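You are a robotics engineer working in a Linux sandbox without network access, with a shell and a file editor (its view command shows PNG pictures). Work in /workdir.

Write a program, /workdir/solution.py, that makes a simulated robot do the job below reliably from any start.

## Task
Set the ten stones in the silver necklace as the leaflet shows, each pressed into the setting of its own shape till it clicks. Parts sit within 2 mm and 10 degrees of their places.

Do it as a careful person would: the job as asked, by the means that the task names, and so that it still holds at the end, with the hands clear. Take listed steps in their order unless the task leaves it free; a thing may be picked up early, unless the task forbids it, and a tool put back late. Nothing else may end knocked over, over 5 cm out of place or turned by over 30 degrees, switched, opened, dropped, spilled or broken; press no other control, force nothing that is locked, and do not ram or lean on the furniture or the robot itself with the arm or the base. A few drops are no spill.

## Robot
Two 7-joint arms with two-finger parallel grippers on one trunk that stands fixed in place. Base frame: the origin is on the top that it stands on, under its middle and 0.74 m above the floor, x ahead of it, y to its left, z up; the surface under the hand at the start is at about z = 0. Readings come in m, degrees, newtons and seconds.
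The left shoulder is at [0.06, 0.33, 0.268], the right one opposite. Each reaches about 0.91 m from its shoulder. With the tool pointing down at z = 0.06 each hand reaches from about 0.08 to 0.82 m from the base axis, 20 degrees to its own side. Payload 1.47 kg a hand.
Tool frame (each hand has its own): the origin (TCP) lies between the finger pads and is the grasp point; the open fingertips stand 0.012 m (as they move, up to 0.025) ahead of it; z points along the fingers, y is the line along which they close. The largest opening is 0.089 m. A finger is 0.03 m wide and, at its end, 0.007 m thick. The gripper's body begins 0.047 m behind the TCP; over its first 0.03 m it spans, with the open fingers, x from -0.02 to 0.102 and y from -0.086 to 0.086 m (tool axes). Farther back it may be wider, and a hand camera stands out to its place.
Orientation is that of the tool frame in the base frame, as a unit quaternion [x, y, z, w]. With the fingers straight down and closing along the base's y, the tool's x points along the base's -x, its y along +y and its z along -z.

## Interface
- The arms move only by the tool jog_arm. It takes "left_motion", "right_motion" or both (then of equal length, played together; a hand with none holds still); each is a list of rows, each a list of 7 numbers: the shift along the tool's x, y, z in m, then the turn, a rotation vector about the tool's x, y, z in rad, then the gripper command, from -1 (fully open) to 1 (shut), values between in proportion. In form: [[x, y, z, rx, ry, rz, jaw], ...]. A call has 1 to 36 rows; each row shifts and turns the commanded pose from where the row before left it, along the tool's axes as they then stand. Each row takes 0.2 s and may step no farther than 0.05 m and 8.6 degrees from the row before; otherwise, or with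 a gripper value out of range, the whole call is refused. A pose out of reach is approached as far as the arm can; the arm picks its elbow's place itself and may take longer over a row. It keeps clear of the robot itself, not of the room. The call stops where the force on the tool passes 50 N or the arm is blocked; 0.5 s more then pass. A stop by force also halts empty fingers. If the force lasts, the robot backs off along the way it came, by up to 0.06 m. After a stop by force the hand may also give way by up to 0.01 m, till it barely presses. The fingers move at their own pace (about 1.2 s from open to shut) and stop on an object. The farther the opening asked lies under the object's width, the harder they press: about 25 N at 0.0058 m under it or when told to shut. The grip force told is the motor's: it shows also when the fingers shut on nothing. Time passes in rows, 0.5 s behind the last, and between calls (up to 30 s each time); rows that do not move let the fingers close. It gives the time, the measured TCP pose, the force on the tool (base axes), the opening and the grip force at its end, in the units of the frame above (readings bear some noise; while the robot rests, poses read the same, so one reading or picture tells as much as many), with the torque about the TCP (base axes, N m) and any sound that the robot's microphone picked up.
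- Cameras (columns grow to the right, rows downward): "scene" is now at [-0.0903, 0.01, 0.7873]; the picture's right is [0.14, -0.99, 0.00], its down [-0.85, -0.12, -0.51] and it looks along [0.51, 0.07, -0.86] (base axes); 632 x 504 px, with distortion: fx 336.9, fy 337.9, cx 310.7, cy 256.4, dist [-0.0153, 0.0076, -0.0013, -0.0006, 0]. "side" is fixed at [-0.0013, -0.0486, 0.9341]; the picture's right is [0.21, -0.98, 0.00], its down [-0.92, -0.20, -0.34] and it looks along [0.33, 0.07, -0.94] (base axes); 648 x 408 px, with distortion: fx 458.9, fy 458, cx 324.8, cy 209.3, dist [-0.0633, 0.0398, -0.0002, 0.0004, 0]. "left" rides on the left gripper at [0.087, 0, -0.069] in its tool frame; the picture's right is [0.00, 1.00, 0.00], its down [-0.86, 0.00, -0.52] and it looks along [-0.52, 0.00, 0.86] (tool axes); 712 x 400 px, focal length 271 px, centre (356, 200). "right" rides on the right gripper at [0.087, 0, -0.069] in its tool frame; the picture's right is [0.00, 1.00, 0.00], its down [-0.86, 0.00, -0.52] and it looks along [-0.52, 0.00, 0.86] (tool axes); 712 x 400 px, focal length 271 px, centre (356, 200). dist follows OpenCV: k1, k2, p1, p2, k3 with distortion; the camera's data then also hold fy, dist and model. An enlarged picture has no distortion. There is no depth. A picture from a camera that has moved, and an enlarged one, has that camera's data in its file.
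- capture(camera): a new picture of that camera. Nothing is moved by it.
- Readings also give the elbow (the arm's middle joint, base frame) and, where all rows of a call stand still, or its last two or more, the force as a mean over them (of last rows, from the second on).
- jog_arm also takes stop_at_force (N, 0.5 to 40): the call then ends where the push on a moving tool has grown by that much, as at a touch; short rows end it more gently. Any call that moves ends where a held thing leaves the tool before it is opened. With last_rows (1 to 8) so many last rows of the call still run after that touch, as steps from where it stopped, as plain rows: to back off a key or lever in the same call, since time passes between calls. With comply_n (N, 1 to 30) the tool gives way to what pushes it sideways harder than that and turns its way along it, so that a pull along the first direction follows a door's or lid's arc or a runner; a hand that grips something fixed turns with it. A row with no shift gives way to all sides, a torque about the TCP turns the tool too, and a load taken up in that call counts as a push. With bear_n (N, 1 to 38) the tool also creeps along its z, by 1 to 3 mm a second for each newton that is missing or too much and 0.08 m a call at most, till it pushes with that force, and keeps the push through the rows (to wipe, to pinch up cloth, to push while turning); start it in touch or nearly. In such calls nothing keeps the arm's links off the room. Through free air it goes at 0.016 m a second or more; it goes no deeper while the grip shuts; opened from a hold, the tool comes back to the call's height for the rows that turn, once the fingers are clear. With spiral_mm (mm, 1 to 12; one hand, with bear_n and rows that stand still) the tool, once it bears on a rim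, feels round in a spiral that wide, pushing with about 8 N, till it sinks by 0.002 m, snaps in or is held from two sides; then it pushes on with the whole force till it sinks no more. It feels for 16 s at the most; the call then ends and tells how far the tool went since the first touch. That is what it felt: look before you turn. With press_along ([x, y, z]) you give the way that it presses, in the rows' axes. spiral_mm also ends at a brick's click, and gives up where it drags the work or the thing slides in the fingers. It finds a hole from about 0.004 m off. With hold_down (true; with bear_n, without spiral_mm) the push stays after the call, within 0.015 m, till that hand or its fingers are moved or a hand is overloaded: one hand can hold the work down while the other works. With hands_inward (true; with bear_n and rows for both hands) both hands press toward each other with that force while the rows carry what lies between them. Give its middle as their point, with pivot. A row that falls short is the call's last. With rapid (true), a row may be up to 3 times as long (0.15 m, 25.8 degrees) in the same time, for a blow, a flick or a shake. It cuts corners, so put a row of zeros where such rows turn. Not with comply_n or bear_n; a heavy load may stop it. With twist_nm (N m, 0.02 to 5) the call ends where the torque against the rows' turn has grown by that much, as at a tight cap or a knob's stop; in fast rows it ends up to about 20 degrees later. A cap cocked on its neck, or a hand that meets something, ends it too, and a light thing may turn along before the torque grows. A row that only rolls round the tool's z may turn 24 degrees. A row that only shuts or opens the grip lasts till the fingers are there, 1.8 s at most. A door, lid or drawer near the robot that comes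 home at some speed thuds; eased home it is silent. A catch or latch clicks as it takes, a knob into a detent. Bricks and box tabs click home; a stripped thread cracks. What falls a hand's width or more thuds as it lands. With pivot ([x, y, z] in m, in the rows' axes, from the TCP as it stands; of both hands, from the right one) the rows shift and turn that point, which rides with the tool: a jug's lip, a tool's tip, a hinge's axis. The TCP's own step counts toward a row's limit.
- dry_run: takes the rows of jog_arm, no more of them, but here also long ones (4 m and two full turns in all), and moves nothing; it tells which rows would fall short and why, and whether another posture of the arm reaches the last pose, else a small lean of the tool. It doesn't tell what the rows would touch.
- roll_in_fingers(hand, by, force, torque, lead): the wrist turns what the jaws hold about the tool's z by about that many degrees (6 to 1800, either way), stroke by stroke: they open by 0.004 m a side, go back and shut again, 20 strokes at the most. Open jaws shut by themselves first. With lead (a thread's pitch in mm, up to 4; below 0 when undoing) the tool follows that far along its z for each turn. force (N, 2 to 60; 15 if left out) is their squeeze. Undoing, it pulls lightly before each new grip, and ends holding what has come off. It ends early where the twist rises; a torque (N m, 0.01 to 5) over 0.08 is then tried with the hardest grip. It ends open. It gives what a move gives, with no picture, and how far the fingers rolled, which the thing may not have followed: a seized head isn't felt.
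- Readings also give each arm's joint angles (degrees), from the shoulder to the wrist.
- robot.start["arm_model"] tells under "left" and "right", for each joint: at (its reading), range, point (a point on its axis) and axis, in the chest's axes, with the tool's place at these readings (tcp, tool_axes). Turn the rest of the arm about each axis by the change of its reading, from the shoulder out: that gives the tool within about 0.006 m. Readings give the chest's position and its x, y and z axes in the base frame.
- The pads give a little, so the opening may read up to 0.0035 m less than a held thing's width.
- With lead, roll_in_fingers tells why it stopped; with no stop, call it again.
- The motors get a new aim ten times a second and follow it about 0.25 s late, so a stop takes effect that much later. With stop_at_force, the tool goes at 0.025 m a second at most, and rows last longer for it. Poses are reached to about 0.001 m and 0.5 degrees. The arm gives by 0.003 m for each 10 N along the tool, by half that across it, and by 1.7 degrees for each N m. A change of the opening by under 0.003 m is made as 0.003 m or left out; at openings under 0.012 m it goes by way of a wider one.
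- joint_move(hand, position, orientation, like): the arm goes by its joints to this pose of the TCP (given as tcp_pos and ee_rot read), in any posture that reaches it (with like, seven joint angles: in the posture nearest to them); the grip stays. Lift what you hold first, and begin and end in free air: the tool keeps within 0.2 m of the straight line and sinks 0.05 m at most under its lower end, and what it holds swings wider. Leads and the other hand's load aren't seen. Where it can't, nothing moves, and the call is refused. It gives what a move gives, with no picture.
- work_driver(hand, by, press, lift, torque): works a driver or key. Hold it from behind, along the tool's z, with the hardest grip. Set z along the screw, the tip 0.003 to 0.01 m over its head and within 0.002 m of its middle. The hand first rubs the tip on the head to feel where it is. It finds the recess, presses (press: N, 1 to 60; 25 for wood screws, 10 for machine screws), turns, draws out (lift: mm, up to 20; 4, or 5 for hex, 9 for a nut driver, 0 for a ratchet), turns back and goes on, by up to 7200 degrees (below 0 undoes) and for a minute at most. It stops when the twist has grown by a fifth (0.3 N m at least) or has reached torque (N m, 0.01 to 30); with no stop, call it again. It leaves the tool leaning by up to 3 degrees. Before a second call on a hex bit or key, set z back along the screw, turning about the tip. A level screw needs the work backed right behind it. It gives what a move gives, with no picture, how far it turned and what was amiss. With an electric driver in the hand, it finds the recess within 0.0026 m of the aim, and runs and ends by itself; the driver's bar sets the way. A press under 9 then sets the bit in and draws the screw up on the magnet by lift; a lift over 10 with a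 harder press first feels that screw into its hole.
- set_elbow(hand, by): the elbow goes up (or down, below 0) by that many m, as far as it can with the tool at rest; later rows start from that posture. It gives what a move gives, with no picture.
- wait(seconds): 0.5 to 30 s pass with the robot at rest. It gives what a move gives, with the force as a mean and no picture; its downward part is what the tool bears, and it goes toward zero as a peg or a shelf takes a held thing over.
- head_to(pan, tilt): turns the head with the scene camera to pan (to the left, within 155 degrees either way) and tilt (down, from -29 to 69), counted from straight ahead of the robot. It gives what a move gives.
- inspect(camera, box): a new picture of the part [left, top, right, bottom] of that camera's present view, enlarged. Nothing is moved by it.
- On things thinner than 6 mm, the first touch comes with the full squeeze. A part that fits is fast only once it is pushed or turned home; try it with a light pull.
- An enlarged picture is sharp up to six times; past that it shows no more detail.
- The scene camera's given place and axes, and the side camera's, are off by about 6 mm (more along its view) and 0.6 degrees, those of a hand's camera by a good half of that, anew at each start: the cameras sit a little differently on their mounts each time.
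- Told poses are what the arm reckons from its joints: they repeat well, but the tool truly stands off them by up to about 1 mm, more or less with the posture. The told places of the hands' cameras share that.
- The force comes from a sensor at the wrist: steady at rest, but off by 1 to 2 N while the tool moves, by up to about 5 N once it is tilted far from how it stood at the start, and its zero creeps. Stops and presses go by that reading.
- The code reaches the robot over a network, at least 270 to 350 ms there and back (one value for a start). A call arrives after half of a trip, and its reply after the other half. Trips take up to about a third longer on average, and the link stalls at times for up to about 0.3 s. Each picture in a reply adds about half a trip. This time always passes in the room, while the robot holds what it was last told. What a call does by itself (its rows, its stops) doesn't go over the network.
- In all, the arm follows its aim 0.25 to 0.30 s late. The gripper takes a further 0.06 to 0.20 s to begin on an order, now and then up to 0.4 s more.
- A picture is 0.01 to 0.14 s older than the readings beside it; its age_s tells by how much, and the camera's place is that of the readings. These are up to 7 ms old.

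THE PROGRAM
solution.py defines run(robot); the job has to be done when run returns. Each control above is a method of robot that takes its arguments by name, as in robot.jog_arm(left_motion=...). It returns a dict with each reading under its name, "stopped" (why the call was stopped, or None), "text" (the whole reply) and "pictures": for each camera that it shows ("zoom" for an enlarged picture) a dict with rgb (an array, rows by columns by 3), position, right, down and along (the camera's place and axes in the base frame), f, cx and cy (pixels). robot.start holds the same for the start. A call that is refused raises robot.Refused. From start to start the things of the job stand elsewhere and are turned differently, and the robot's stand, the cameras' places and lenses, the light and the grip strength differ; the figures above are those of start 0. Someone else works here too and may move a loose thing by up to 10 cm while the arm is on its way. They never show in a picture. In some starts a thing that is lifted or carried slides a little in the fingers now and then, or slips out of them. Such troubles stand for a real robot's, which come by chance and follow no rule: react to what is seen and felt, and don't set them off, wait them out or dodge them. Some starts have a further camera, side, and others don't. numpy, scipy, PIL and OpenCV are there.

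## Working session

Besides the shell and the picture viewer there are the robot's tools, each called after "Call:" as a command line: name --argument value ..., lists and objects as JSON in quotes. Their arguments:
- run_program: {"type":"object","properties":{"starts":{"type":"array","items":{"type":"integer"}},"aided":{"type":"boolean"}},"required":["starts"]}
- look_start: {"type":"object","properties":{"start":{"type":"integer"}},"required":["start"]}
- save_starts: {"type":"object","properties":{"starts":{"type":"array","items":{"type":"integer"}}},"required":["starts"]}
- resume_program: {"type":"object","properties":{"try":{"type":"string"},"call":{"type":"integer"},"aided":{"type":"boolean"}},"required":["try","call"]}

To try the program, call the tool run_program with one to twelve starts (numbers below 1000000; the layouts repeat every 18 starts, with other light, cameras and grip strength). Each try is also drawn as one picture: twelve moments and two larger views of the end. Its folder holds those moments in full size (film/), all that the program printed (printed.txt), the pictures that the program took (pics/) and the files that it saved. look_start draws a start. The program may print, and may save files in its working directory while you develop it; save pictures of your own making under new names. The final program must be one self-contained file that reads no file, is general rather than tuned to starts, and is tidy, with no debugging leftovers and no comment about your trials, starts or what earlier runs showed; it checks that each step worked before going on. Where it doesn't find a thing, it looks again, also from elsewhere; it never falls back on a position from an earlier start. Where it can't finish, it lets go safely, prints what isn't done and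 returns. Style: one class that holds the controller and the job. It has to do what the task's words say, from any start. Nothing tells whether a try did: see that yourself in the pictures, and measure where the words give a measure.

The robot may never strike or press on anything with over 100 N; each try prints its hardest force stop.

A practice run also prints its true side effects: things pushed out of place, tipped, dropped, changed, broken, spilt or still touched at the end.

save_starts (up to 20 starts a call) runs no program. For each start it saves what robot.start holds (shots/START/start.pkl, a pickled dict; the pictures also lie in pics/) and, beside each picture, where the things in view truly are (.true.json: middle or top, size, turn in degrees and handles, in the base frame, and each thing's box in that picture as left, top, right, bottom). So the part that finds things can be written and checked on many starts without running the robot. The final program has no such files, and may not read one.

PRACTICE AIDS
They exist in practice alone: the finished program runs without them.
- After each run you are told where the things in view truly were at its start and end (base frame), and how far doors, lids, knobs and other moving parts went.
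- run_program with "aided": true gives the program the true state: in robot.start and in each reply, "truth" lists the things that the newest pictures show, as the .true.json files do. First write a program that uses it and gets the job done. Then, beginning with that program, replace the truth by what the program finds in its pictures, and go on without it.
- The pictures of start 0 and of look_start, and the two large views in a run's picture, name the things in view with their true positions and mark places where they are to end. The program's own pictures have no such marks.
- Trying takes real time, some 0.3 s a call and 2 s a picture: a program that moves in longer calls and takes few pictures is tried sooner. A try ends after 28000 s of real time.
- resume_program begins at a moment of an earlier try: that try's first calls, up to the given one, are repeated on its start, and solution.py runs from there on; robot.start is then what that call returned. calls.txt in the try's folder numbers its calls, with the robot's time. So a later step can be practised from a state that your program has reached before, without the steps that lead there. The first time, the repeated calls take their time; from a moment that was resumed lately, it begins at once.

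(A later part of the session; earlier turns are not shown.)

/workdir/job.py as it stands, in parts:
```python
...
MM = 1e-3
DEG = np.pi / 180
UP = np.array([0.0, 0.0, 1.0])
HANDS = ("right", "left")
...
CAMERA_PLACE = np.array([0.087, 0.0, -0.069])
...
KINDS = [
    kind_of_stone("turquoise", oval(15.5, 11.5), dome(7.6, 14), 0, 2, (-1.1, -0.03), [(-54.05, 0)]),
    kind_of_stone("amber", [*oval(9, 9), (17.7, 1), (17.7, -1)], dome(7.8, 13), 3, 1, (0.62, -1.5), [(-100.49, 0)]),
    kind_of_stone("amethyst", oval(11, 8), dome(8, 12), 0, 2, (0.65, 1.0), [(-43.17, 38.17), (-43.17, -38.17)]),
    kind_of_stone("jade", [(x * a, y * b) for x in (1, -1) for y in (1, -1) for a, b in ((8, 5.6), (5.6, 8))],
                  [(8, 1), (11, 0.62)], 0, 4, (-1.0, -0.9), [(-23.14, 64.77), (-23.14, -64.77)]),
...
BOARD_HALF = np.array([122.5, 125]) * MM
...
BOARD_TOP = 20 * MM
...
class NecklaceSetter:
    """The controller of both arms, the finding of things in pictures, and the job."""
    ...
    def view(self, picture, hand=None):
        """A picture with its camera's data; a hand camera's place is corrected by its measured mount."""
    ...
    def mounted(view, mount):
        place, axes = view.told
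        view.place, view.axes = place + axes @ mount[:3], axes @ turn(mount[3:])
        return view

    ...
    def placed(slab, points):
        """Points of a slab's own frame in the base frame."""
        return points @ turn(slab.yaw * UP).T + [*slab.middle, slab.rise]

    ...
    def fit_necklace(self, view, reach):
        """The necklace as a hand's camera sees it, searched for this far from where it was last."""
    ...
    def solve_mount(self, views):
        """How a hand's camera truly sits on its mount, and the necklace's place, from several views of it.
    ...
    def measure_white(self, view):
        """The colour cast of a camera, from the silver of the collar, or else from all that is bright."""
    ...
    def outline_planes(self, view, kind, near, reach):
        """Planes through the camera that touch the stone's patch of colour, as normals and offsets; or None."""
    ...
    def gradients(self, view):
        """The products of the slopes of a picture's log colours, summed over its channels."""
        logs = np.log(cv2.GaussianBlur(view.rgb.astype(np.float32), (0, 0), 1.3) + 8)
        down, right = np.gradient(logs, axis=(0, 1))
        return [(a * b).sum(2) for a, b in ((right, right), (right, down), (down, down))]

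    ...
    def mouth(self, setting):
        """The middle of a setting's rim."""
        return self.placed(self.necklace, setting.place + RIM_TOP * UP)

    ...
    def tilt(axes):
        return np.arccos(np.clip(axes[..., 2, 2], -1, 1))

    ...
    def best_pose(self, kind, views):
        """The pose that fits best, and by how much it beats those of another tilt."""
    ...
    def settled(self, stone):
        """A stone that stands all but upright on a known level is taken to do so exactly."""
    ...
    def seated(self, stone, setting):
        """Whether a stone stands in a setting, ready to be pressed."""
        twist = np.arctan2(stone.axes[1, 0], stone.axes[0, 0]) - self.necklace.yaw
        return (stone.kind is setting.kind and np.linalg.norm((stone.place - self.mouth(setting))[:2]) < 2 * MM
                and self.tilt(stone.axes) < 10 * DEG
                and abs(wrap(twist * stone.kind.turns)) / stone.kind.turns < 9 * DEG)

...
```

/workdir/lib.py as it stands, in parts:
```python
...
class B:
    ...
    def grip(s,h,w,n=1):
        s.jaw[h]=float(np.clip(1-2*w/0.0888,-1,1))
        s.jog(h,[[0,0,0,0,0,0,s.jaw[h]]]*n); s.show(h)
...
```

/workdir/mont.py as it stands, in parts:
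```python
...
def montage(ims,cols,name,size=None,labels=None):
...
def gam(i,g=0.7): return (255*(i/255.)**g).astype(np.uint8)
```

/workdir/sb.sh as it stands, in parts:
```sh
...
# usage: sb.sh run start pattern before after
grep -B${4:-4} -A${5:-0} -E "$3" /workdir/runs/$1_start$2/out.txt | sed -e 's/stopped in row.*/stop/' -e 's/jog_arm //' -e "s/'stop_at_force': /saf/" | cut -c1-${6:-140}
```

Call:
run_program --starts '[3006,3007,3008,3009,3010,3011,3012,3013,3014,3015,3016,3017]'

```text
start 3006: the program ran to its end; ended at 784 s after 457 calls; force stops 0; side effects: none; picture: runs/044_start3006/film.png
truly, at the start (base frame, m): large oval turquoise middle [0.246, 0.187, 0.015], turned -120.0 degrees; amber drop middle [0.381, -0.13, 0.006], turned 93.0 degrees; oval amethyst middle [0.341, -0.226, 0.014], turned -103.0 degrees; oval amethyst middle [0.233, 0.319, 0.006], turned 96.0 degrees; square jade middle [0.321, 0.169, 0.006], turned -42.0 degrees; square jade middle [0.386, -0.235, 0.014], turned -90.0 degrees; six-sided lapis middle [0.301, -0.235, 0.014], turned 82.0 degrees; six-sided lapis middle [0.323, 0.304, 0.014], turned 78.0 degrees; round carnelian middle [0.428, 0.266, 0.006], turned -73.0 degrees; round carnelian middle [0.431, -0.164, 0.007], turned -79.0 degrees; grey stone pad middle [0.33, -0.205, 0.004], turned -90.0 degrees; cream stone pad middle [0.33, 0.245, 0.004], turned -90.0 degrees; necklace leaflet middle [0.619, -0.001, 0.133], turned -91.0 degrees; silver necklace middle [0.36, 0.02, 0.013], turned -90.0 degrees
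truly, at the end (base frame, m): large oval turquoise middle [0.306, 0.02, 0.028], turned 90.0 degrees; amber drop middle [0.264, 0.02, 0.028], turned -90.0 degrees; oval amethyst middle [0.317, -0.018, 0.028], turned -91.0 degrees; oval amethyst middle [0.317, 0.058, 0.028], turned 87.0 degrees; square jade middle [0.337, 0.085, 0.027], turned 0.0 degrees; square jade middle [0.337, -0.045, 0.027], turned -1.0 degrees; six-sided lapis middle [0.364, -0.061, 0.028], turned 30.0 degrees; six-sided lapis middle [0.364, 0.101, 0.028], turned 150.0 degrees; round carnelian middle [0.395, 0.107, 0.028], turned -161.0 degrees; round carnelian middle [0.395, -0.067, 0.028], turned -97.0 degrees
All ten stones are set.

start 3007: the program ran to its end; ended at 995 s after 569 calls; force stops 0; side effects: none; picture: runs/044_start3007/film.png
truly, at the start (base frame, m): large oval turquoise middle [0.293, 0.268, 0.007], turned -102.0 degrees; amber drop middle [0.303, -0.243, 0.014], turned -16.0 degrees; oval amethyst middle [0.263, -0.31, 0.014], turned -95.0 degrees; oval amethyst middle [0.237, 0.249, 0.014], turned 89.0 degrees; square jade middle [0.306, 0.124, 0.01], turned 43.0 degrees; square jade middle [0.336, -0.285, 0.014], turned -90.0 degrees; six-sided lapis middle [0.281, -0.18, 0.006], turned -147.0 degrees; six-sided lapis middle [0.197, 0.15, 0.014], turned 43.0 degrees; round carnelian middle [0.357, 0.104, 0.006], turned -61.0 degrees; round carnelian middle [0.336, -0.225, 0.014], turned -80.0 degrees; cream stone pad middle [0.273, 0.192, 0.004], turned -88.0 degrees; necklace leaflet middle [0.569, -0.027, 0.133], turned -88.0 degrees; silver necklace middle [0.31, -0.03, 0.013], turned -90.0 degrees; grey stone pad middle [0.28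, -0.255, 0.004], turned -90.0 degrees
truly, at the end (base frame, m): large oval turquoise middle [0.256, -0.03, 0.028], turned -91.0 degrees; amber drop middle [0.214, -0.03, 0.028], turned -90.0 degrees; oval amethyst middle [0.267, -0.068, 0.028], turned -90.0 degrees; oval amethyst middle [0.267, 0.008, 0.028], turned 89.0 degrees; square jade middle [0.287, 0.035, 0.027], turned 0.0 degrees; square jade middle [0.287, -0.095, 0.027], turned -180.0 degrees; six-sided lapis middle [0.314, -0.111, 0.028], turned 150.0 degrees; six-sided lapis middle [0.314, 0.051, 0.028], turned 30.0 degrees; round carnelian middle [0.345, 0.057, 0.028], turned -8.0 degrees; round carnelian middle [0.345, -0.117, 0.028], turned -175.0 degrees
Setback: the left arm was stopped: stopped (left hand): the held thing left the tool
All ten stones are set.

start 3008: the program ran to its end; ended at 900 s after 536 calls; force stops 0; side effects: none; picture: runs/044_start3008/film.png
truly, at the start (base frame, m): large oval turquoise middle [0.427, 0.178, 0.007], turned 117.0 degrees; amber drop middle [0.344, -0.188, 0.014], turned -75.0 degrees; oval amethyst middle [0.27, -0.117, 0.006], turned -85.0 degrees; oval amethyst middle [0.403, 0.315, 0.014], turned -123.0 degrees; square jade middle [0.273, 0.253, 0.014], turned -77.0 degrees; square jade middle [0.386, -0.235, 0.014], turned -90.0 degrees; six-sided lapis middle [0.338, -0.233, 0.014], turned -16.0 degrees; six-sided lapis middle [0.216, 0.309, 0.006], turned 88.0 degrees; round carnelian middle [0.248, 0.217, 0.014], turned 14.0 degrees; round carnelian middle [0.423, -0.277, 0.006], turned -169.0 degrees; cream stone pad middle [0.325, 0.266, 0.004], turned -93.0 degrees; grey stone pad middle [0.33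, -0.205, 0.004], turned -90.0 degrees; necklace leaflet middle [0.608, -0.053, 0.133], turned -92.0 degrees; silver necklace middle [0.36, 0.02, 0.013], turned -90.0 degrees
truly, at the end (base frame, m): large oval turquoise middle [0.306, 0.02, 0.028], turned 90.0 degrees; amber drop middle [0.264, 0.02, 0.028], turned -90.0 degrees; oval amethyst middle [0.317, 0.058, 0.028], turned 89.0 degrees; oval amethyst middle [0.317, -0.018, 0.028], turned -89.0 degrees; square jade middle [0.337, 0.085, 0.027], turned -90.0 degrees; square jade middle [0.337, -0.045, 0.027], turned -90.0 degrees; six-sided lapis middle [0.364, -0.061, 0.028], turned -30.0 degrees; six-sided lapis middle [0.364, 0.101, 0.028], turned 30.0 degrees; round carnelian middle [0.395, 0.107, 0.028], turned 2.0 degrees; round carnelian middle [0.395, -0.067, 0.028], turned -89.0 degrees
Setback: the carnelian does not enter its setting
All ten stones are set.

start 3009: the program ran to its end; ended at 782 s after 476 calls; force stops 0; side effects: none; picture: runs/044_start3009/film.png
truly, at the start (base frame, m): large oval turquoise middle [0.411, 0.176, 0.012], turned 82.0 degrees; amber drop middle [0.368, -0.187, 0.014], turned 157.0 degrees; oval amethyst middle [0.35, -0.257, 0.014], turned 158.0 degrees; oval amethyst middle [0.356, 0.323, 0.006], turned 27.0 degrees; square jade middle [0.354, 0.194, 0.014], turned -145.0 degrees; square jade middle [0.404, -0.246, 0.014], turned -64.0 degrees; six-sided lapis middle [0.339, -0.132, 0.006], turned 40.0 degrees; six-sided lapis middle [0.413, 0.319, 0.006], turned 93.0 degrees; round carnelian middle [0.228, 0.278, 0.006], turned -44.0 degrees; round carnelian middle [0.264, -0.172, 0.006], turned 133.0 degrees; cream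 stone pad middle [0.33, 0.245, 0.004], turned -90.0 degrees; necklace leaflet middle [0.605, -0.068, 0.133], turned -87.0 degrees; silver necklace middle [0.36, 0.02, 0.013], turned -90.0 degrees; grey stone pad middle [0.341, -0.243, 0.004], turned -64.0 degrees
truly, at the end (base frame, m): large oval turquoise middle [0.306, 0.02, 0.028], turned 89.0 degrees; amber drop middle [0.264, 0.02, 0.028], turned -90.0 degrees; oval amethyst middle [0.317, -0.018, 0.028], turned -88.0 degrees; oval amethyst middle [0.317, 0.058, 0.028], turned 91.0 degrees; square jade middle [0.337, 0.085, 0.027], turned -90.0 degrees; square jade middle [0.337, -0.045, 0.027], turned 0.0 degrees; six-sided lapis middle [0.364, -0.061, 0.028], turned 30.0 degrees; six-sided lapis middle [0.364, 0.101, 0.028], turned 90.0 degrees; round carnelian middle [0.395, 0.107, 0.028], turned 49.0 degrees; round carnelian middle [0.395, -0.067, 0.028], turned 59.0 degrees
Setback: the carnelian does not enter its setting
All ten stones are set.

start 3010: the program ran to its end; ended at 948 s after 566 calls; force stops 0; side effects: none; picture: runs/044_start3010/film.png
truly, at the start (base frame, m): large oval turquoise middle [0.337, 0.134, 0.015], turned -58.0 degrees; amber drop middle [0.272, -0.256, 0.014], turned 40.0 degrees; oval amethyst middle [0.284, -0.301, 0.014], turned -2.0 degrees; oval amethyst middle [0.373, 0.188, 0.011], turned -77.0 degrees; square jade middle [0.275, 0.153, 0.014], turned -105.0 degrees; square jade middle [0.336, -0.285, 0.014], turned -90.0 degrees; six-sided lapis middle [0.237, -0.197, 0.014], turned -10.0 degrees; six-sided lapis middle [0.292, 0.271, 0.006], turned -132.0 degrees; round carnelian middle [0.193, 0.269, 0.006], turned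 -39.0 degrees; round carnelian middle [0.38, -0.197, 0.006], turned -88.0 degrees; necklace leaflet middle [0.576, -0.017, 0.133], turned -88.0 degrees; cream stone pad middle [0.28, 0.195, 0.004], turned -90.0 degrees; silver necklace middle [0.31, -0.03, 0.013], turned -90.0 degrees; grey stone pad middle [0.28, -0.255, 0.004], turned -90.0 degrees
truly, at the end (base frame, m): large oval turquoise middle [0.256, -0.03, 0.028], turned -91.0 degrees; amber drop middle [0.214, -0.03, 0.028], turned -90.0 degrees; oval amethyst middle [0.267, -0.068, 0.028], turned 92.0 degrees; oval amethyst middle [0.267, 0.008, 0.028], turned -89.0 degrees; square jade middle [0.287, 0.035, 0.027], turned -90.0 degrees; square jade middle [0.287, -0.095, 0.027], turned -180.0 degrees; six-sided lapis middle [0.314, -0.111, 0.028], turned -150.0 degrees; six-sided lapis middle [0.314, 0.051, 0.028], turned -150.0 degrees; round carnelian middle [0.345, -0.117, 0.028], turned -7.0 degrees; round carnelian middle [0.345, 0.057, 0.028], turned -174.0 degrees
Setback: the amethyst slipped out of the fingers
Setback: the left arm was stopped: stopped (left hand): the held thing left the tool
Setback: the carnelian does not enter its setting
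All ten stones are set.

start 3011: the program ran to its end; ended at 876 s after 531 calls; force stops 0; side effects: none; picture: runs/044_start3011/film.png
truly, at the start (base frame, m): large oval turquoise middle [0.286, 0.215, 0.015], turned -90.0 degrees; amber drop middle [0.24, -0.239, 0.014], turned -118.0 degrees; oval amethyst middle [0.204, -0.141, 0.014], turned 67.0 degrees; oval amethyst middle [0.131, 0.171, 0.006], turned -178.0 degrees; square jade middle [0.232, 0.22, 0.014], turned 162.0 degrees; square jade middle [0.291, -0.243, 0.014], turned -97.0 degrees; six-sided lapis middle [0.206, -0.185, 0.014], turned 114.0 degrees; six-sided lapis middle [0.177, 0.283, 0.014], turned 119.0 degrees; round carnelian middle [0.33, 0.207, 0.006], turned 41.0 degrees; round carnelian middle [0.178, -0.276, 0.007], turned -9.0 degrees; necklace leaflet middle [0.533, 0.039, 0.133], turned -90.0 degrees; cream stone pad middle [0.23, 0.245, 0.004], turned -90.0 degrees; grey stone pad middle [0.239, -0.206, 0.004], turned -97.0 degrees; silver necklace middle [0.26, 0.02, 0.013], turned -90.0 degrees
truly, at the end (base frame, m): large oval turquoise middle [0.206, 0.02, 0.028], turned -91.0 degrees; amber drop middle [0.164, 0.02, 0.028], turned -90.0 degrees; oval amethyst middle [0.217, -0.018, 0.028], turned 89.0 degrees; oval amethyst middle [0.217, 0.058, 0.028], turned 90.0 degrees; square jade middle [0.237, 0.085, 0.027], turned -180.0 degrees; square jade middle [0.237, -0.045, 0.027], turned -180.0 degrees; six-sided lapis middle [0.264, -0.061, 0.028], turned -30.0 degrees; six-sided lapis middle [0.264, 0.101, 0.028], turned -150.0 degrees; round carnelian middle [0.295, 0.107, 0.028], turned 133.0 degrees; round carnelian middle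 [0.295, -0.067, 0.028], turned -127.0 degrees
Setback: the amethyst is not where it was
Setback: the carnelian slipped out of the fingers
All ten stones are set.

start 3012: the program ran to its end; ended at 976 s after 574 calls; force stops 0; side effects: none; picture: runs/044_start3012/film.png
truly, at the start (base frame, m): large oval turquoise middle [0.381, 0.147, 0.012], turned 76.0 degrees; amber drop middle [0.246, -0.252, 0.014], turned 100.0 degrees; oval amethyst middle [0.233, -0.302, 0.014], turned -109.0 degrees; oval amethyst middle [0.184, 0.16, 0.006], turned -162.0 degrees; square jade middle [0.307, 0.178, 0.014], turned 137.0 degrees; square jade middle [0.345, -0.291, 0.014], turned -84.0 degrees; six-sided lapis middle [0.287, -0.195, 0.009], turned 22.0 degrees; six-sided lapis middle [0.238, 0.271, 0.006], turned 52.0 degrees; round carnelian middle [0.185, 0.26, 0.006], turned 179.0 degrees; round carnelian middle [0.208, -0.182, 0.006], turned -161.0 degrees; necklace leaflet middle [0.563, 0.031, 0.133], turned -90.0 degrees; cream stone pad middle [0.283, 0.19, 0.004], turned -86.0 degrees; grey stone pad middle [0.286, -0.266, 0.004], turned -84.0 degrees; silver necklace middle [0.31, -0.03, 0.013], turned -90.0 degrees
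truly, at the end (base frame, m): large oval turquoise middle [0.256, -0.03, 0.028], turned -90.0 degrees; amber drop middle [0.214, -0.03, 0.028], turned -90.0 degrees; oval amethyst middle [0.267, -0.068, 0.028], turned -90.0 degrees; oval amethyst middle [0.267, 0.008, 0.028], turned 88.0 degrees; square jade middle [0.287, 0.035, 0.027], turned -180.0 degrees; square jade middle [0.287, -0.095, 0.027], turned -90.0 degrees; six-sided lapis middle [0.314, -0.111, 0.028], turned 30.0 degrees; six-sided lapis middle [0.314, 0.051, 0.028], turned 30.0 degrees; round carnelian middle [0.345, 0.057, 0.028], turned -141.0 degrees; round carnelian middle [0.345, -0.117, 0.028], turned 112.0 degrees
Setback: the jade does not enter its setting
Setback: the carnelian does not enter its setting
All ten stones are set.

start 3013: the program ran to its end; ended at 948 s after 592 calls; force stops 0; side effects: none; picture: runs/044_start3013/film.png
truly, at the start (base frame, m): large oval turquoise middle [0.343, 0.258, 0.015], turned 154.0 degrees; amber drop middle [0.22, -0.251, 0.014], turned -48.0 degrees; oval amethyst middle [0.272, -0.302, 0.014], turned 10.0 degrees; oval amethyst middle [0.379, 0.263, 0.014], turned -105.0 degrees; square jade middle [0.3, 0.119, 0.006], turned -135.0 degrees; square jade middle [0.336, -0.277, 0.014], turned -88.0 degrees; six-sided lapis middle [0.298, -0.255, 0.014], turned 49.0 degrees; six-sided lapis middle [0.181, 0.183, 0.006], turned 102.0 degrees; round carnelian middle [0.184, 0.26, 0.006], turned 113.0 degrees; round carnelian middle [0.208, -0.206, 0.014], turned 142.0 degrees; necklace leaflet middle [0.558, -0.036, 0.133], turned -93.0 degrees; grey stone pad middle [0.279, -0.249, 0.004], turned -88.0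 degrees; silver necklace middle [0.31, -0.03, 0.013], turned -90.0 degrees; cream stone pad middle [0.297, 0.204, 0.004], turned -88.0 degrees
truly, at the end (base frame, m): large oval turquoise middle [0.256, -0.03, 0.028], turned 91.0 degrees; amber drop middle [0.214, -0.03, 0.028], turned -90.0 degrees; oval amethyst middle [0.267, -0.068, 0.028], turned 92.0 degrees; oval amethyst middle [0.267, 0.008, 0.028], turned -89.0 degrees; square jade middle [0.287, 0.035, 0.027], turned -180.0 degrees; square jade middle [0.287, -0.095, 0.027], turned -90.0 degrees; six-sided lapis middle [0.314, -0.111, 0.028], turned -150.0 degrees; six-sided lapis middle [0.314, 0.051, 0.028], turned -90.0 degrees; round carnelian middle [0.345, 0.057, 0.028], turned 162.0 degrees; round carnelian middle [0.345, -0.117, 0.028], turned 130.0 degrees
Setback: the right arm was stopped: stopped (right hand): the held thing left the tool
Setback: the fingers did not close on the lapis
Setback: the lapis is not where it was
Setback: the lapis does not enter its setting
All ten stones are set.

start 3014: the program ran to its end; ended at 987 s after 584 calls; force stops 0; side effects: none; picture: runs/044_start3014/film.png
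truly, at the start (base frame, m): large oval turquoise middle [0.201, 0.183, 0.015], turned -63.0 degrees; amber drop middle [0.213, -0.253, 0.014], turned -47.0 degrees; oval amethyst middle [0.175, -0.278, 0.014], turned -35.0 degrees; oval amethyst middle [0.132, 0.135, 0.01], turned -71.0 degrees; square jade middle [0.226, 0.135, 0.014], turned -36.0 degrees; square jade middle [0.296, -0.329, 0.014], turned -79.0 degrees; six-sided lapis middle [0.269, -0.216, 0.006], turned 67.0 degrees; six-sided lapis middle [0.308, 0.217, 0.006], turned -98.0 degrees; round carnelian middle [0.262, 0.211, 0.007], turned -179.0 degrees; round carnelian middle [0.325, -0.316, 0.014], turned -162.0 degrees; necklace leaflet middle [0.51, -0.111, 0.133], turned -91.0 degrees; cream stone pad middle [0.227, 0.136, 0.004], turned -88.0 degrees; silver necklace middle [0.26, -0.08, 0.013], turned -90.0 degrees; grey stone pad middle [0.235, -0.31, 0.004], turned -79.0 degrees
truly, at the end (base frame, m): large oval turquoise middle [0.206, -0.08, 0.028], turned -90.0 degrees; amber drop middle [0.164, -0.08, 0.028], turned -90.0 degrees; oval amethyst middle [0.217, -0.118, 0.028], turned -89.0 degrees; oval amethyst middle [0.217, -0.042, 0.028], turned 90.0 degrees; square jade middle [0.237, -0.015, 0.027], turned -90.0 degrees; square jade middle [0.237, -0.145, 0.027], turned -1.0 degrees; six-sided lapis middle [0.264, 0.001, 0.028], turned 90.0 degrees; six-sided lapis middle [0.264, -0.161, 0.028], turned -150.0 degrees; round carnelian middle [0.295, 0.007, 0.028], turned 65.0 degrees; round carnelian middle [0.295, -0.167, 0.028], turned -152.0 degrees
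All ten stones are set.

start 3015: the program ran to its end; ended at 1075 s after 634 calls; force stops 0; side effects: none; picture: runs/044_start3015/film.png
truly, at the start (base frame, m): large oval turquoise middle [0.376, 0.179, 0.012], turned -95.0 degrees; amber drop middle [0.268, -0.259, 0.014], turned -85.0 degrees; oval amethyst middle [0.224, -0.285, 0.014], turned -115.0 degrees; oval amethyst middle [0.349, 0.279, 0.006], turned 113.0 degrees; square jade middle [0.266, 0.135, 0.014], turned -170.0 degrees; square jade middle [0.336, -0.285, 0.014], turned -90.0 degrees; six-sided lapis middle [0.276, -0.2, 0.014], turned -153.0 degrees; six-sided lapis middle [0.232, 0.272, 0.006], turned -84.0 degrees; round carnelian middle [0.315, 0.236, 0.014], turned -82.0 degrees; round carnelian middle [0.379, -0.288, 0.006], turned -65.0 degrees; grey stone pad middle [0.28, -0.255, 0.004], turned -90.0 degrees; silver necklace middle [0.31, -0.03, 0.013], turned -90.0 degrees; necklace leaflet middle [0.57, 0.058, 0.133], turned -87.0 degrees; cream stone pad middle [0.28, 0.195, 0.004], turned -90.0 degrees
truly, at the end (base frame, m): large oval turquoise middle [0.256, -0.03, 0.028], turned 91.0 degrees; amber drop middle [0.214, -0.03, 0.028], turned -90.0 degrees; oval amethyst middle [0.267, -0.068, 0.028], turned 90.0 degrees; oval amethyst middle [0.267, 0.008, 0.028], turned -89.0 degrees; square jade middle [0.287, 0.035, 0.027], turned -180.0 degrees; square jade middle [0.287, -0.095, 0.027], turned -90.0 degrees; six-sided lapis middle [0.314, -0.111, 0.028], turned 151.0 degrees; six-sided lapis middle [0.314, 0.051, 0.028], turned -90.0 degrees; round carnelian middle [0.345, 0.057, 0.028], turned -107.0 degrees; round carnelian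 middle [0.345, -0.117, 0.028], turned -52.0 degrees
Setback: the left arm finds no free way
Setback: the left arm finds no free way
Setback: the left arm finds no free way
Setback: the left arm finds no free way
Setback: the lapis has turned in the fingers
Setback: the carnelian does not enter its setting
All ten stones are set.

start 3016: the program ran to its end; ended at 928 s after 577 calls; force stops 0; side effects: none; picture: runs/044_start3016/film.png
truly, at the start (base frame, m): large oval turquoise middle [0.396, 0.137, 0.015], turned 172.0 degrees; amber drop middle [0.324, -0.192, 0.014], turned 33.0 degrees; oval amethyst middle [0.274, -0.279, 0.014], turned -116.0 degrees; oval amethyst middle [0.247, 0.238, 0.014], turned 18.0 degrees; square jade middle [0.333, 0.14, 0.014], turned -83.0 degrees; square jade middle [0.386, -0.28, 0.014], turned -91.0 degrees; six-sided lapis middle [0.335, -0.234, 0.014], turned -9.0 degrees; six-sided lapis middle [0.292, 0.271, 0.006], turned -5.0 degrees; round carnelian middle [0.399, 0.255, 0.014], turned 27.0 degrees; round carnelian middle [0.333, -0.338, 0.006], turned -33.0 degrees; grey stone pad middle [0.331, -0.25, 0.004], turned -91.0 degrees; cream stone pad middle [0.334, 0.194, 0.004], turned -89.0 degrees; silver necklace middle [0.36, -0.03, 0.013], turned -90.0 degrees; necklace leaflet middle [0.633, 0.011, 0.133], turned -90.0 degrees
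truly, at the end (base frame, m): large oval turquoise middle [0.306, -0.03, 0.028], turned 89.0 degrees; amber drop middle [0.264, -0.03, 0.028], turned -90.0 degrees; oval amethyst middle [0.317, -0.068, 0.028], turned -91.0 degrees; oval amethyst middle [0.317, 0.008, 0.028], turned -90.0 degrees; square jade middle [0.337, 0.035, 0.027], turned 0.0 degrees; square jade middle [0.337, -0.095, 0.027], turned -180.0 degrees; six-sided lapis middle [0.364, -0.111, 0.028], turned -30.0 degrees; six-sided lapis middle [0.364, 0.051, 0.028], turned -31.0 degrees; round carnelian middle [0.395, 0.057, 0.028], turned -42.0 degrees; round carnelian middle [0.395, -0.117, 0.028], turned 38.0 degrees
Setback: the amethyst does not enter its setting
Setback: the lapis does not enter its setting
Setback: the left arm was stopped: stopped (left hand): the held thing left the tool
All ten stones are set.

start 3017: the program ran to its end; ended at 2208 s after 1202 calls; force stops 0; side effects: none; picture: runs/044_start3017/film.png
truly, at the start (base frame, m): large oval turquoise middle [0.347, 0.219, 0.015], turned -90.0 degrees; amber drop middle [0.297, -0.246, 0.014], turned -179.0 degrees; oval amethyst middle [0.269, -0.136, 0.011], turned -159.0 degrees; oval amethyst middle [0.208, 0.236, 0.014], turned -93.0 degrees; square jade middle [0.298, 0.195, 0.014], turned 154.0 degrees; square jade middle [0.336, -0.235, 0.014], turned -90.0 degrees; six-sided lapis middle [0.248, -0.192, 0.014], turned -53.0 degrees; six-sided lapis middle [0.278, 0.321, 0.006], turned 107.0 degrees; round carnelian middle [0.375, 0.3, 0.014], turned -143.0 degrees; round carnelian middle [0.381, -0.215, 0.006], turned -162.0 degrees; necklace leaflet middle [0.558, 0.009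, 0.133], turned -91.0 degrees; cream stone pad middle [0.291, 0.249, 0.004], turned -90.0 degrees; silver necklace middle [0.31, 0.02, 0.013], turned -90.0 degrees; grey stone pad middle [0.28, -0.205, 0.004], turned -90.0 degrees
truly, at the end (base frame, m): large oval turquoise middle [0.256, 0.02, 0.028], turned -91.0 degrees; amber drop middle [0.214, 0.02, 0.028], turned -90.0 degrees; oval amethyst middle [0.267, -0.018, 0.028], turned -89.0 degrees; oval amethyst middle [0.267, 0.058, 0.028], turned -92.0 degrees; square jade middle [0.287, 0.085, 0.027], turned 180.0 degrees; square jade middle [0.287, -0.045, 0.027], turned -90.0 degrees; six-sided lapis middle [0.314, -0.061, 0.028], turned -90.0 degrees; six-sided lapis middle [0.314, 0.101, 0.028], turned 150.0 degrees; round carnelian middle [0.345, 0.107, 0.028], turned 172.0 degrees; round carnelian middle [0.345, -0.067, 0.028], turned -80.0 degrees
Setback: the amber slipped out of the fingers
Setback: the amethyst is not where it was
Setback: the amethyst does not enter its setting
Setback: the right arm was stopped: stopped (right hand): the held thing left the tool
Setback: the carnelian slipped out of the fingers
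Setback: the left arm was stopped: stopped (left hand): the held thing left the tool
Not set: carnelian
```

```bash
cd /workdir/runs/044_start3017; ls; ls pics | wc -l; wc -l calls.txt; sed -n '500,640p' calls.txt | cut -c1-170
```

```text
calls.txt
film
film.png
pics
printed.txt
solution.py
600
1202 calls.txt
500 863.3 s joint_move
501 863.8 s inspect
502 866.0 s joint_move
503 866.3 s inspect
504 870.4 s jog_arm
505 872.2 s joint_move
506 872.6 s inspect
507 874.8 s jog_arm
508 876.8 s jog_arm
509 878.3 s jog_arm
510 879.9 s jog_arm
511 881.5 s jog_arm
512 883.2 s joint_move
513 883.7 s inspect
514 884.5 s inspect
515 886.5 s jog_arm
516 887.4 s jog_arm
517 889.0 s jog_arm
518 890.4 s jog_arm
519 892.6 s joint_move
520 893.0 s inspect
521 896.3 s joint_move
522 898.1 s joint_move
523 900.9 s joint_move
524 902.3 s joint_move
525 904.5 s joint_move
526 904.8 s inspect
527 905.5 s inspect
528 907.9 s joint_move
529 908.3 s inspect
530 910.5 s joint_move
531 912.4 s joint_move
532 912.8 s inspect
533 916.1 s joint_move
534 916.6 s inspect
535 925.8 s jog_arm
536 927.5 s joint_move
537 929.0 s joint_move
538 929.4 s inspect
539 931.0 s jog_arm
540 932.9 s jog_arm
541 934.6 s jog_arm
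542 936.1 s jog_arm
543 937.8 s jog_arm
544 939.3 s jog_arm
545 942.0 s joint_move
546 942.4 s inspect
547 942.9 s inspect
548 945.1 s joint_move
549 945.6 s inspect
550 950.3 s joint_move
551 950.7 s inspect
552 958.8 s jog_arm
553 960.5 s joint_move
554 961.0 s inspect
555 962.6 s jog_arm
556 964.5 s jog_arm
557 966.3 s jog_arm
558 967.7 s jog_arm
559 969.2 s jog_arm
560 970.8 s jog_arm
561 971.8 s jog_arm
562 974.7 s joint_move
563 975.1 s inspect
564 975.6 s inspect
565 978.0 s joint_move
566 978.4 s inspect
567 980.7 s joint_move
568 982.6 s joint_move
569 983.1 s inspect
570 986.4 s joint_move
571 986.8 s inspect
572 996.1 s jog_arm
573 997.7 s joint_move
574 999.9 s joint_move
575 1000.3 s inspect
576 1002.0 s jog_arm
577 1003.8 s jog_arm
578 1005.3 s jog_arm
579 1006.6 s jog_arm
580 1008.5 s jog_arm
581 1009.9 s jog_arm
582 1011.0 s jog_arm
583 1013.9 s joint_move
584 1014.2 s inspect
585 1014.8 s inspect
586 1016.4 s joint_move
587 1016.7 s inspect
588 1019.5 s joint_move
589 1021.1 s joint_move
590 1021.5 s inspect
591 1030.4 s jog_arm
592 1032.1 s joint_move
593 1033.9 s joint_move
594 1034.3 s inspect
595 1035.9 s jog_arm
596 1037.8 s jog_arm
597 1039.5 s jog_arm
598 1040.9 s jog_arm
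599 1042.2 s jog_arm
600 1043.8 s jog_arm
601 1046.3 s joint_move
602 1046.7 s inspect
603 1047.2 s inspect
604 1049.8 s joint_move
605 1050.2 s inspect
606 1054.5 s joint_move
607 1055.1 s inspect
608 1059.1 s joint_move
609 1059.5 s inspect
610 1068.9 s jog_arm
611 1071.4 s joint_move
612 1071.7 s inspect
613 1073.4 s jog_arm
614 1075.3 s jog_arm
615 1076.8 s jog_arm
616 1078.2 s jog_arm
617 1079.5 s jog_arm
618 1081.0 s jog_arm
619 1082.1 s jog_arm
620 1084.7 s joint_move
621 1085.2 s inspect
622 1085.7 s inspect
623 1088.2 s joint_move
624 1088.6 s inspect
625 1090.8 s joint_move
626 1092.8 s joint_move
627 1093.2 s inspect
628 1096.8 s joint_move
629 1097.1 s inspect
630 1106.2 s jog_arm
631 1107.8 s joint_move
632 1109.2 s joint_move
633 1109.7 s inspect
634 1111.3 s jog_arm
635 1113.2 s jog_arm
636 1114.9 s jog_arm
637 1116.3 s jog_arm
638 1117.6 s jog_arm
639 1119.1 s jog_arm
640 1121.7 s joint_move
```

View /workdir/runs/044_start3017/film.png

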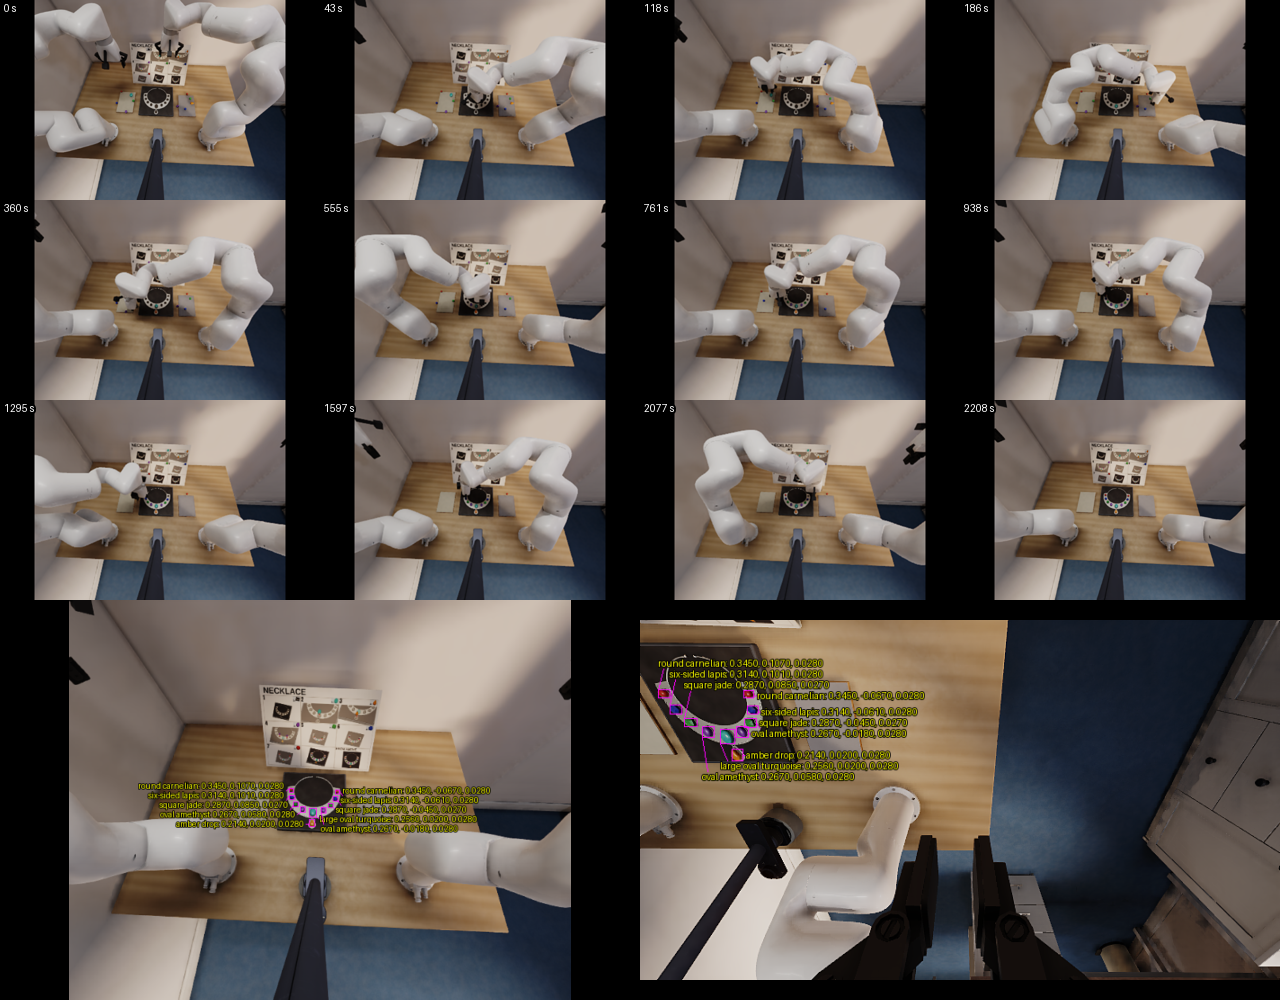

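```bash
cd /workdir/runs/044_start3017; ls pics | head -12; ls pics | grep -E '^0?5(1|2|3)' | tr '\n' ' '; cat pics/$(ls pics | grep json | sed -n 3p); echo; grep -n inspect calls.txt | awk -F: '{print NR": "$2}' | awk '$2>495 && $2<560' | tr '\n' ';'; cat ../../mont.py
```

```text
000_left.json
000_left.png
000_right.json
000_right.png
000_scene.json
000_scene.png
000_side.json
000_side.png
001_scene.json
001_scene.png
010_scene.json
010_scene.png
052_zoom.json 052_zoom.png 518_zoom.json 518_zoom.png 519_zoom.json 519_zoom.png 521_zoom.json 521_zoom.png 524_zoom.json 524_zoom.png 528_zoom.json 528_zoom.png 535_zoom.json 535_zoom.png 536_zoom.json 536_zoom.png {"position": [-0.0946, 0.002, 0.7825], "right": [0.0307, -0.9995, 0.0], "down": [-0.8932, -0.0274, -0.4489], "along": [0.4487, 0.0138, -0.8936], "f": 291.4, "cx": 310.7, "cy": 256.4, "fy": 292.3, "dist": [-0.0153, 0.0076, -0.0013, -0.0006, 0], "model": "radial", "age_s": 0.017}
112: 498 859.3 s inspect;113: 499 859.9 s inspect;114: 501 863.8 s inspect;115: 503 866.3 s inspect;116: 506 872.6 s inspect;117: 513 883.7 s inspect;118: 514 884.5 s inspect;119: 520 893.0 s inspect;120: 526 904.8 s inspect;121: 527 905.5 s inspect;122: 529 908.3 s inspect;123: 532 912.8 s inspect;124: 534 916.6 s inspect;125: 538 929.4 s inspect;126: 546 942.4 s inspect;127: 547 942.9 s inspect;128: 549 945.6 s inspect;129: 551 950.7 s inspect;130: 554 961.0 s inspect;import cv2,numpy as np
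def montage(ims,cols,name,size=None,labels=None):
    ims=[np.ascontiguousarray(i) for i in ims]
    if size: ims=[cv2.resize(i,size,interpolation=cv2.INTER_AREA) for i in ims]
    H=max(i.shape[0] for i in ims);W=max(i.shape[1] for i in ims)
    out=np.zeros((H*((len(ims)+cols-1)//cols),W*cols,3),np.uint8)
    for k,i in enumerate(ims):
        i=i.copy()
        if labels: cv2.putText(i,str(labels[k]),(3,14),0,0.45,(255,255,0),1)
        out[k//cols*H:k//cols*H+i.shape[0],k%cols*W:k%cols*W+i.shape[1]]=i
    cv2.imwrite(name,out[...,::-1])
def gam(i,g=0.7): return (255*(i/255.)**g).astype(np.uint8)
```

```bash
cd /workdir; cat > t_3017.py <<'EOF'
from dev import *
from mont import *
import os
R='runs/044_start3017/'
calls=[int(l.split()[0]) for l in open(R+'calls.txt') if 'inspect' in l]
pics=sorted(glob.glob(R+'pics/*_zoom.png'),key=lambda p:int(os.path.basename(p).split('_')[0]))
print(len(calls),len(pics)); P=dict(zip(calls,pics))
def load(n,hand,opening=0.03):
    c=json.load(open(P[n][:-3]+'json')); c={k:(np.array(v) if isinstance(v,list) else v) for k,v in c.items()}
    c['rgb']=cv2.imread(P[n])[...,::-1].copy(); v=j.view(c,None); v.hand=hand
    a=np.radians(31.08); CR=np.array([[0,1,0],[-np.cos(a),0,-np.sin(a)],[-np.sin(a),0,np.cos(a)]]).T
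    tool=v.told[1]@CR.T; v.grip=(v.told[0]-tool@CAMERA_PLACE,tool); v.opening=opening
    return j.mounted(v,j.mount.get(hand,np.zeros(6)))
j=NecklaceSetter(Dummy)
def true(): return Record(middle=np.array([0.31,0.02]),yaw=0.0,half=BOARD_HALF,top=BOARD_TOP,rise=0.0)
j.necklace=true(); j.mount['right'],n=j.solve_mount([load(c,'right') for c in calls[:4]]); j.measure_white(load(calls[2],'right'))
print(calls[:10],j.mount['right'][:3]/MM,n.middle)
j.mount['left'],n=j.solve_mount([load(c,'left') for c in calls[5:9]]); j.measure_white(load(calls[7],'left')); print(j.mount['left'][:3]/MM,n.middle)
if __name__=='__main__':
    for s in j.settings[:8]: s.done=True
    j.necklace=true(); k=KINDS[5]
    n,e=j.fit_necklace(load(513,'right',0.014),0.012); print('necklace',n.middle/MM,n.rise/MM,n.yaw/DEG,len(e[0]))
    for group in ([527,529,532,534],[547,549,551],[564,566,569,571]):
        V=[load(c,'right') for c in group]; near=j.placed(true(),j.settings[8].place+0.028*UP)
        for v in V: v.planes,v.gradients=j.outline_planes(v,k,near,0.01),j.gradients(v)
        b,l=j.best_pose(k,V); print(group,b.place/MM,'tilt %.1f sup %.2f lead %.1f'%(j.tilt(b.axes)/DEG,b.support,l))
        j.necklace=n; print('  seated',j.seated(j.settled(b),j.settings[8]),(b.place-j.mouth(j.settings[8]))/MM)
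    L=[513,514,526,527,529,532]; montage([gam(load(c,'right').rgb) for c in L],3,'v/a.png',size=(520,292),labels=L)
EOF
export OMP_NUM_THREADS=1 OPENBLAS_NUM_THREADS=1; python t_3017.py
```

```text
294 294
[17, 19, 21, 23, 26, 37, 39, 41, 43, 46] [ 2.7816 -2.6012  0.7095] [0.3106 0.0209]
[ 0.5901 -0.7575  5.6437] [0.3104 0.02  ]
necklace [307.9595  14.7455] 1.1189179165133012 0.13166240104499563 74
[527, 529, 532, 534] [345.9749 109.3216  22.1462] tilt 17.7 sup 0.75 lead 4.5
  seated False [ 2.9159  7.2952 -3.7727]
[547, 549, 551] [344.7234 107.8273  21.9994] tilt 18.3 sup 0.77 lead 6.1
  seated False [ 1.6645  5.8009 -3.9195]
[564, 566, 569, 571] [346.4085 108.985   22.2778] tilt 19.6 sup 0.74 lead 4.5
  seated False [ 3.3496  6.9586 -3.6412]
```

View /workdir/v/a.png

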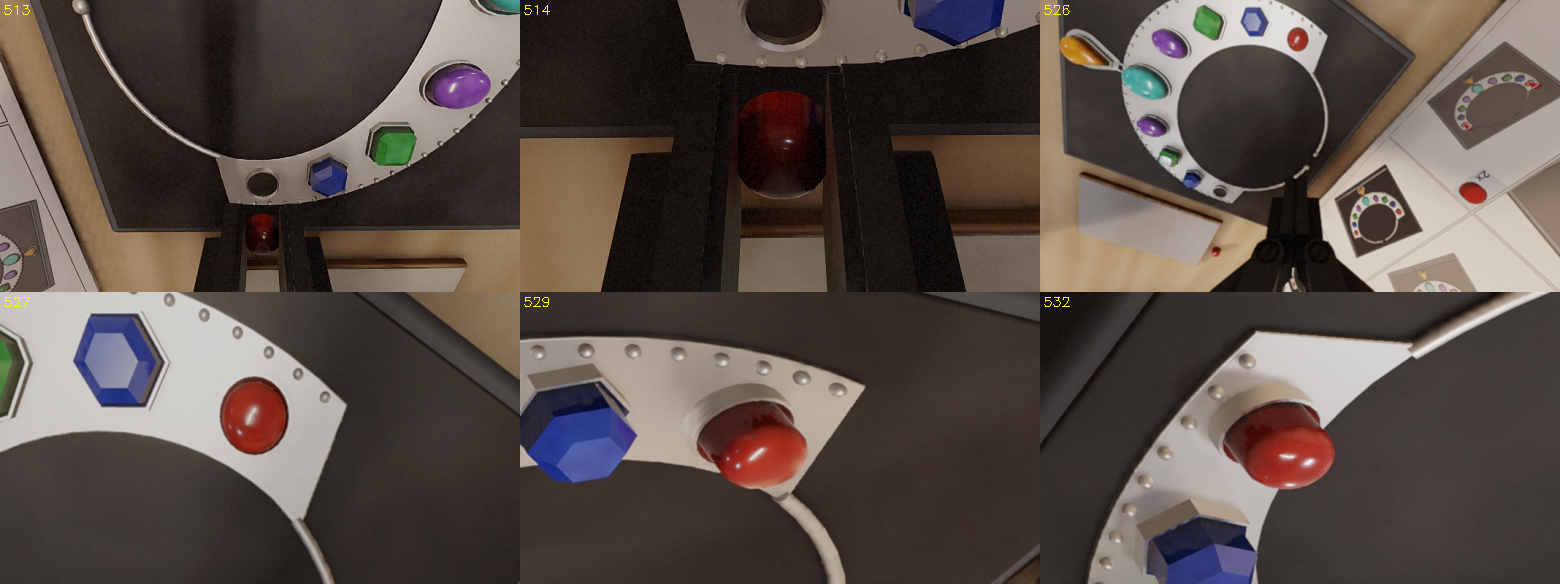

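```bash
cd /workdir; cat > t_3017b.py <<'EOF'
from t_3017 import *
for s in j.settings[:8]: s.done=True
k=KINDS[5]
for h in HANDS:
    j.necklace=true(); v=load(513,h,0.014); j.held=Record(kind=k,place=np.array([0,0,0.0284]),axes=np.diag([1.,-1,-1]))
    n,e=j.fit_necklace(v,0.012); print(h,'necklace',n.middle/MM,n.rise/MM,n.yaw/DEG,len(e[0]),'grip',v.grip[0]/MM); j.held=None
    for group in ([527,529,532,534],[547,549,551]):
        V=[load(c,h) for c in group]; near=j.placed(true(),j.settings[8].place+0.028*UP)
        for v in V: v.planes,v.gradients=j.outline_planes(v,k,near,0.01),j.gradients(v)
        b,l=j.best_pose(k,V); print('  ',group,b.place/MM,'tilt %.1f sup %.2f lead %.1f'%(j.tilt(b.axes)/DEG,b.support,l))
for c in (506,513,538,554,575): print(c,load(c,'right').grip[0]/MM)
EOF
export OMP_NUM_THREADS=1 OPENBLAS_NUM_THREADS=1; python t_3017b.py
```

```text
294 294
[17, 19, 21, 23, 26, 37, 39, 41, 43, 46] [ 2.7816 -2.6012  0.7095] [0.3106 0.0209]
[ 0.5901 -0.7575  5.6437] [0.3104 0.02  ]
right necklace [307.9595  14.7455] 1.1189179165133012 0.13166240104499563 74 grip [345.7762 108.929   80.4851]
   [527, 529, 532, 534] [345.9749 109.3216  22.1462] tilt 17.7 sup 0.75 lead 4.5
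   [547, 549, 551] [344.7234 107.8273  21.9994] tilt 18.3 sup 0.77 lead 6.1
left necklace [309.5909  20.5169] -0.5969263993182908 -0.10333101445367707 70 grip [345.7762 108.929   80.4851]
   [527, 529, 532, 534] [338.4371 108.5408  21.4859] tilt 13.8 sup 0.53 lead 7.4
   [547, 549, 551] [344.8949 102.0555  25.485 ] tilt 24.1 sup 0.49 lead 5.1
506 [375.46   300.3344  80.3514]
513 [345.7762 108.929   80.4851]
538 [347.0327 111.3032  80.1566]
554 [347.3466 108.2068  80.4607]
575 [347.3228 111.9252  80.7914]
```

```bash
cd /workdir; for r in 030 031 032 033 034 043 044; do echo "$r tries $(ls -d runs/${r}_* 2>/dev/null | wc -l): $(cat runs/${r}_*/printed.txt 2>/dev/null | grep Setback | sed -E 's/(turquoise|amber|amethyst|jade|lapis|carnelian)/X/; s/(left|right)/H/g' | cut -c10-45 | sort | uniq -c | sort -rn | head -7 | tr -s ' ' | tr '\n' ';')"; done; grep -h "does not enter" runs/03[0-4]_*/printed.txt runs/04[34]_*/printed.txt | sort | uniq -c; for f in runs/03[0-4]_*/out.txt; do grep -B3 "does not enter" $f | grep -E "slide|necklace|saf11" | sed -e 's/stopped in row.*/stop/' -e 's/jog_arm //' | tr '\n' ' ' | cut -c1-330 | sed "s|^|${f:5:13} |"; echo; done | grep .
```

```text
030 tries 0: 
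031 tries 0: 
032 tries 12:  6 the fingers do not get down beside t; 4 the X is not where it was; 4 the X does not enter its setting; 4 the H arm was stopped: stopped (H ha; 1 the fingers did not close on the X; 1 the X has turned in the fingers;
033 tries 1:  4 the fingers do not get down beside t;
034 tries 12:  42 the X is not where it was; 22 no X is found; 6 the X does not enter its setting; 5 the H arm was stopped: stopped (H ha; 4 the X cannot be gripped; 2 the X has turned in the fingers; 1 the fingers did not close on the X;
043 tries 12:  13 the X is not where it was; 9 the X does not enter its setting; 5 the H arm was stopped: stopped (H ha; 3 the H arm finds no free way; 2 the fingers did not close on the X; 1 the X has turned in the fingers;
044 tries 12:  10 the X does not enter its setting; 6 the H arm was stopped: stopped (H ha; 4 the X slipped out of the fingers; 4 the H arm finds no free way; 3 the X is not where it was; 1 the fingers did not close on the X; 1 the X has turned in the fingers;
      3 Setback: the amethyst does not enter its setting
     14 Setback: the carnelian does not enter its setting
      5 Setback: the jade does not enter its setting
      5 Setback: the lapis does not enter its setting
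      2 Setback: the turquoise does not enter its setting
034_start2013 475 771s   necklace [311.5 -30.1] rise 0.1 yaw 0.54 122 476 771s   slide [0.1 0.  0. ] 
034_start2015 302 501s   necklace [309.7 118.9] rise 0.7 yaw 0.53 89 303 501s   slide [2. 0. 0.] 
034_start2016 70 128s   slide [ 0.8 -0.   0. ] 
034_start2024 265 451s   necklace [259.  -79.8] rise -0.2 yaw 0.26 88 266 451s   slide [-1.2  0.  -0. ] 485 799s   necklace [259.  -80.2] rise -0.0 yaw -0.20 90 486 799s   slide [ 1.5 -0.   0. ] 
034_start2032 112 204s   necklace [260.3  21.6] rise -0.4 yaw 0.51 190 113 204s   slide [ 0.5 -0.   0. ] 
```

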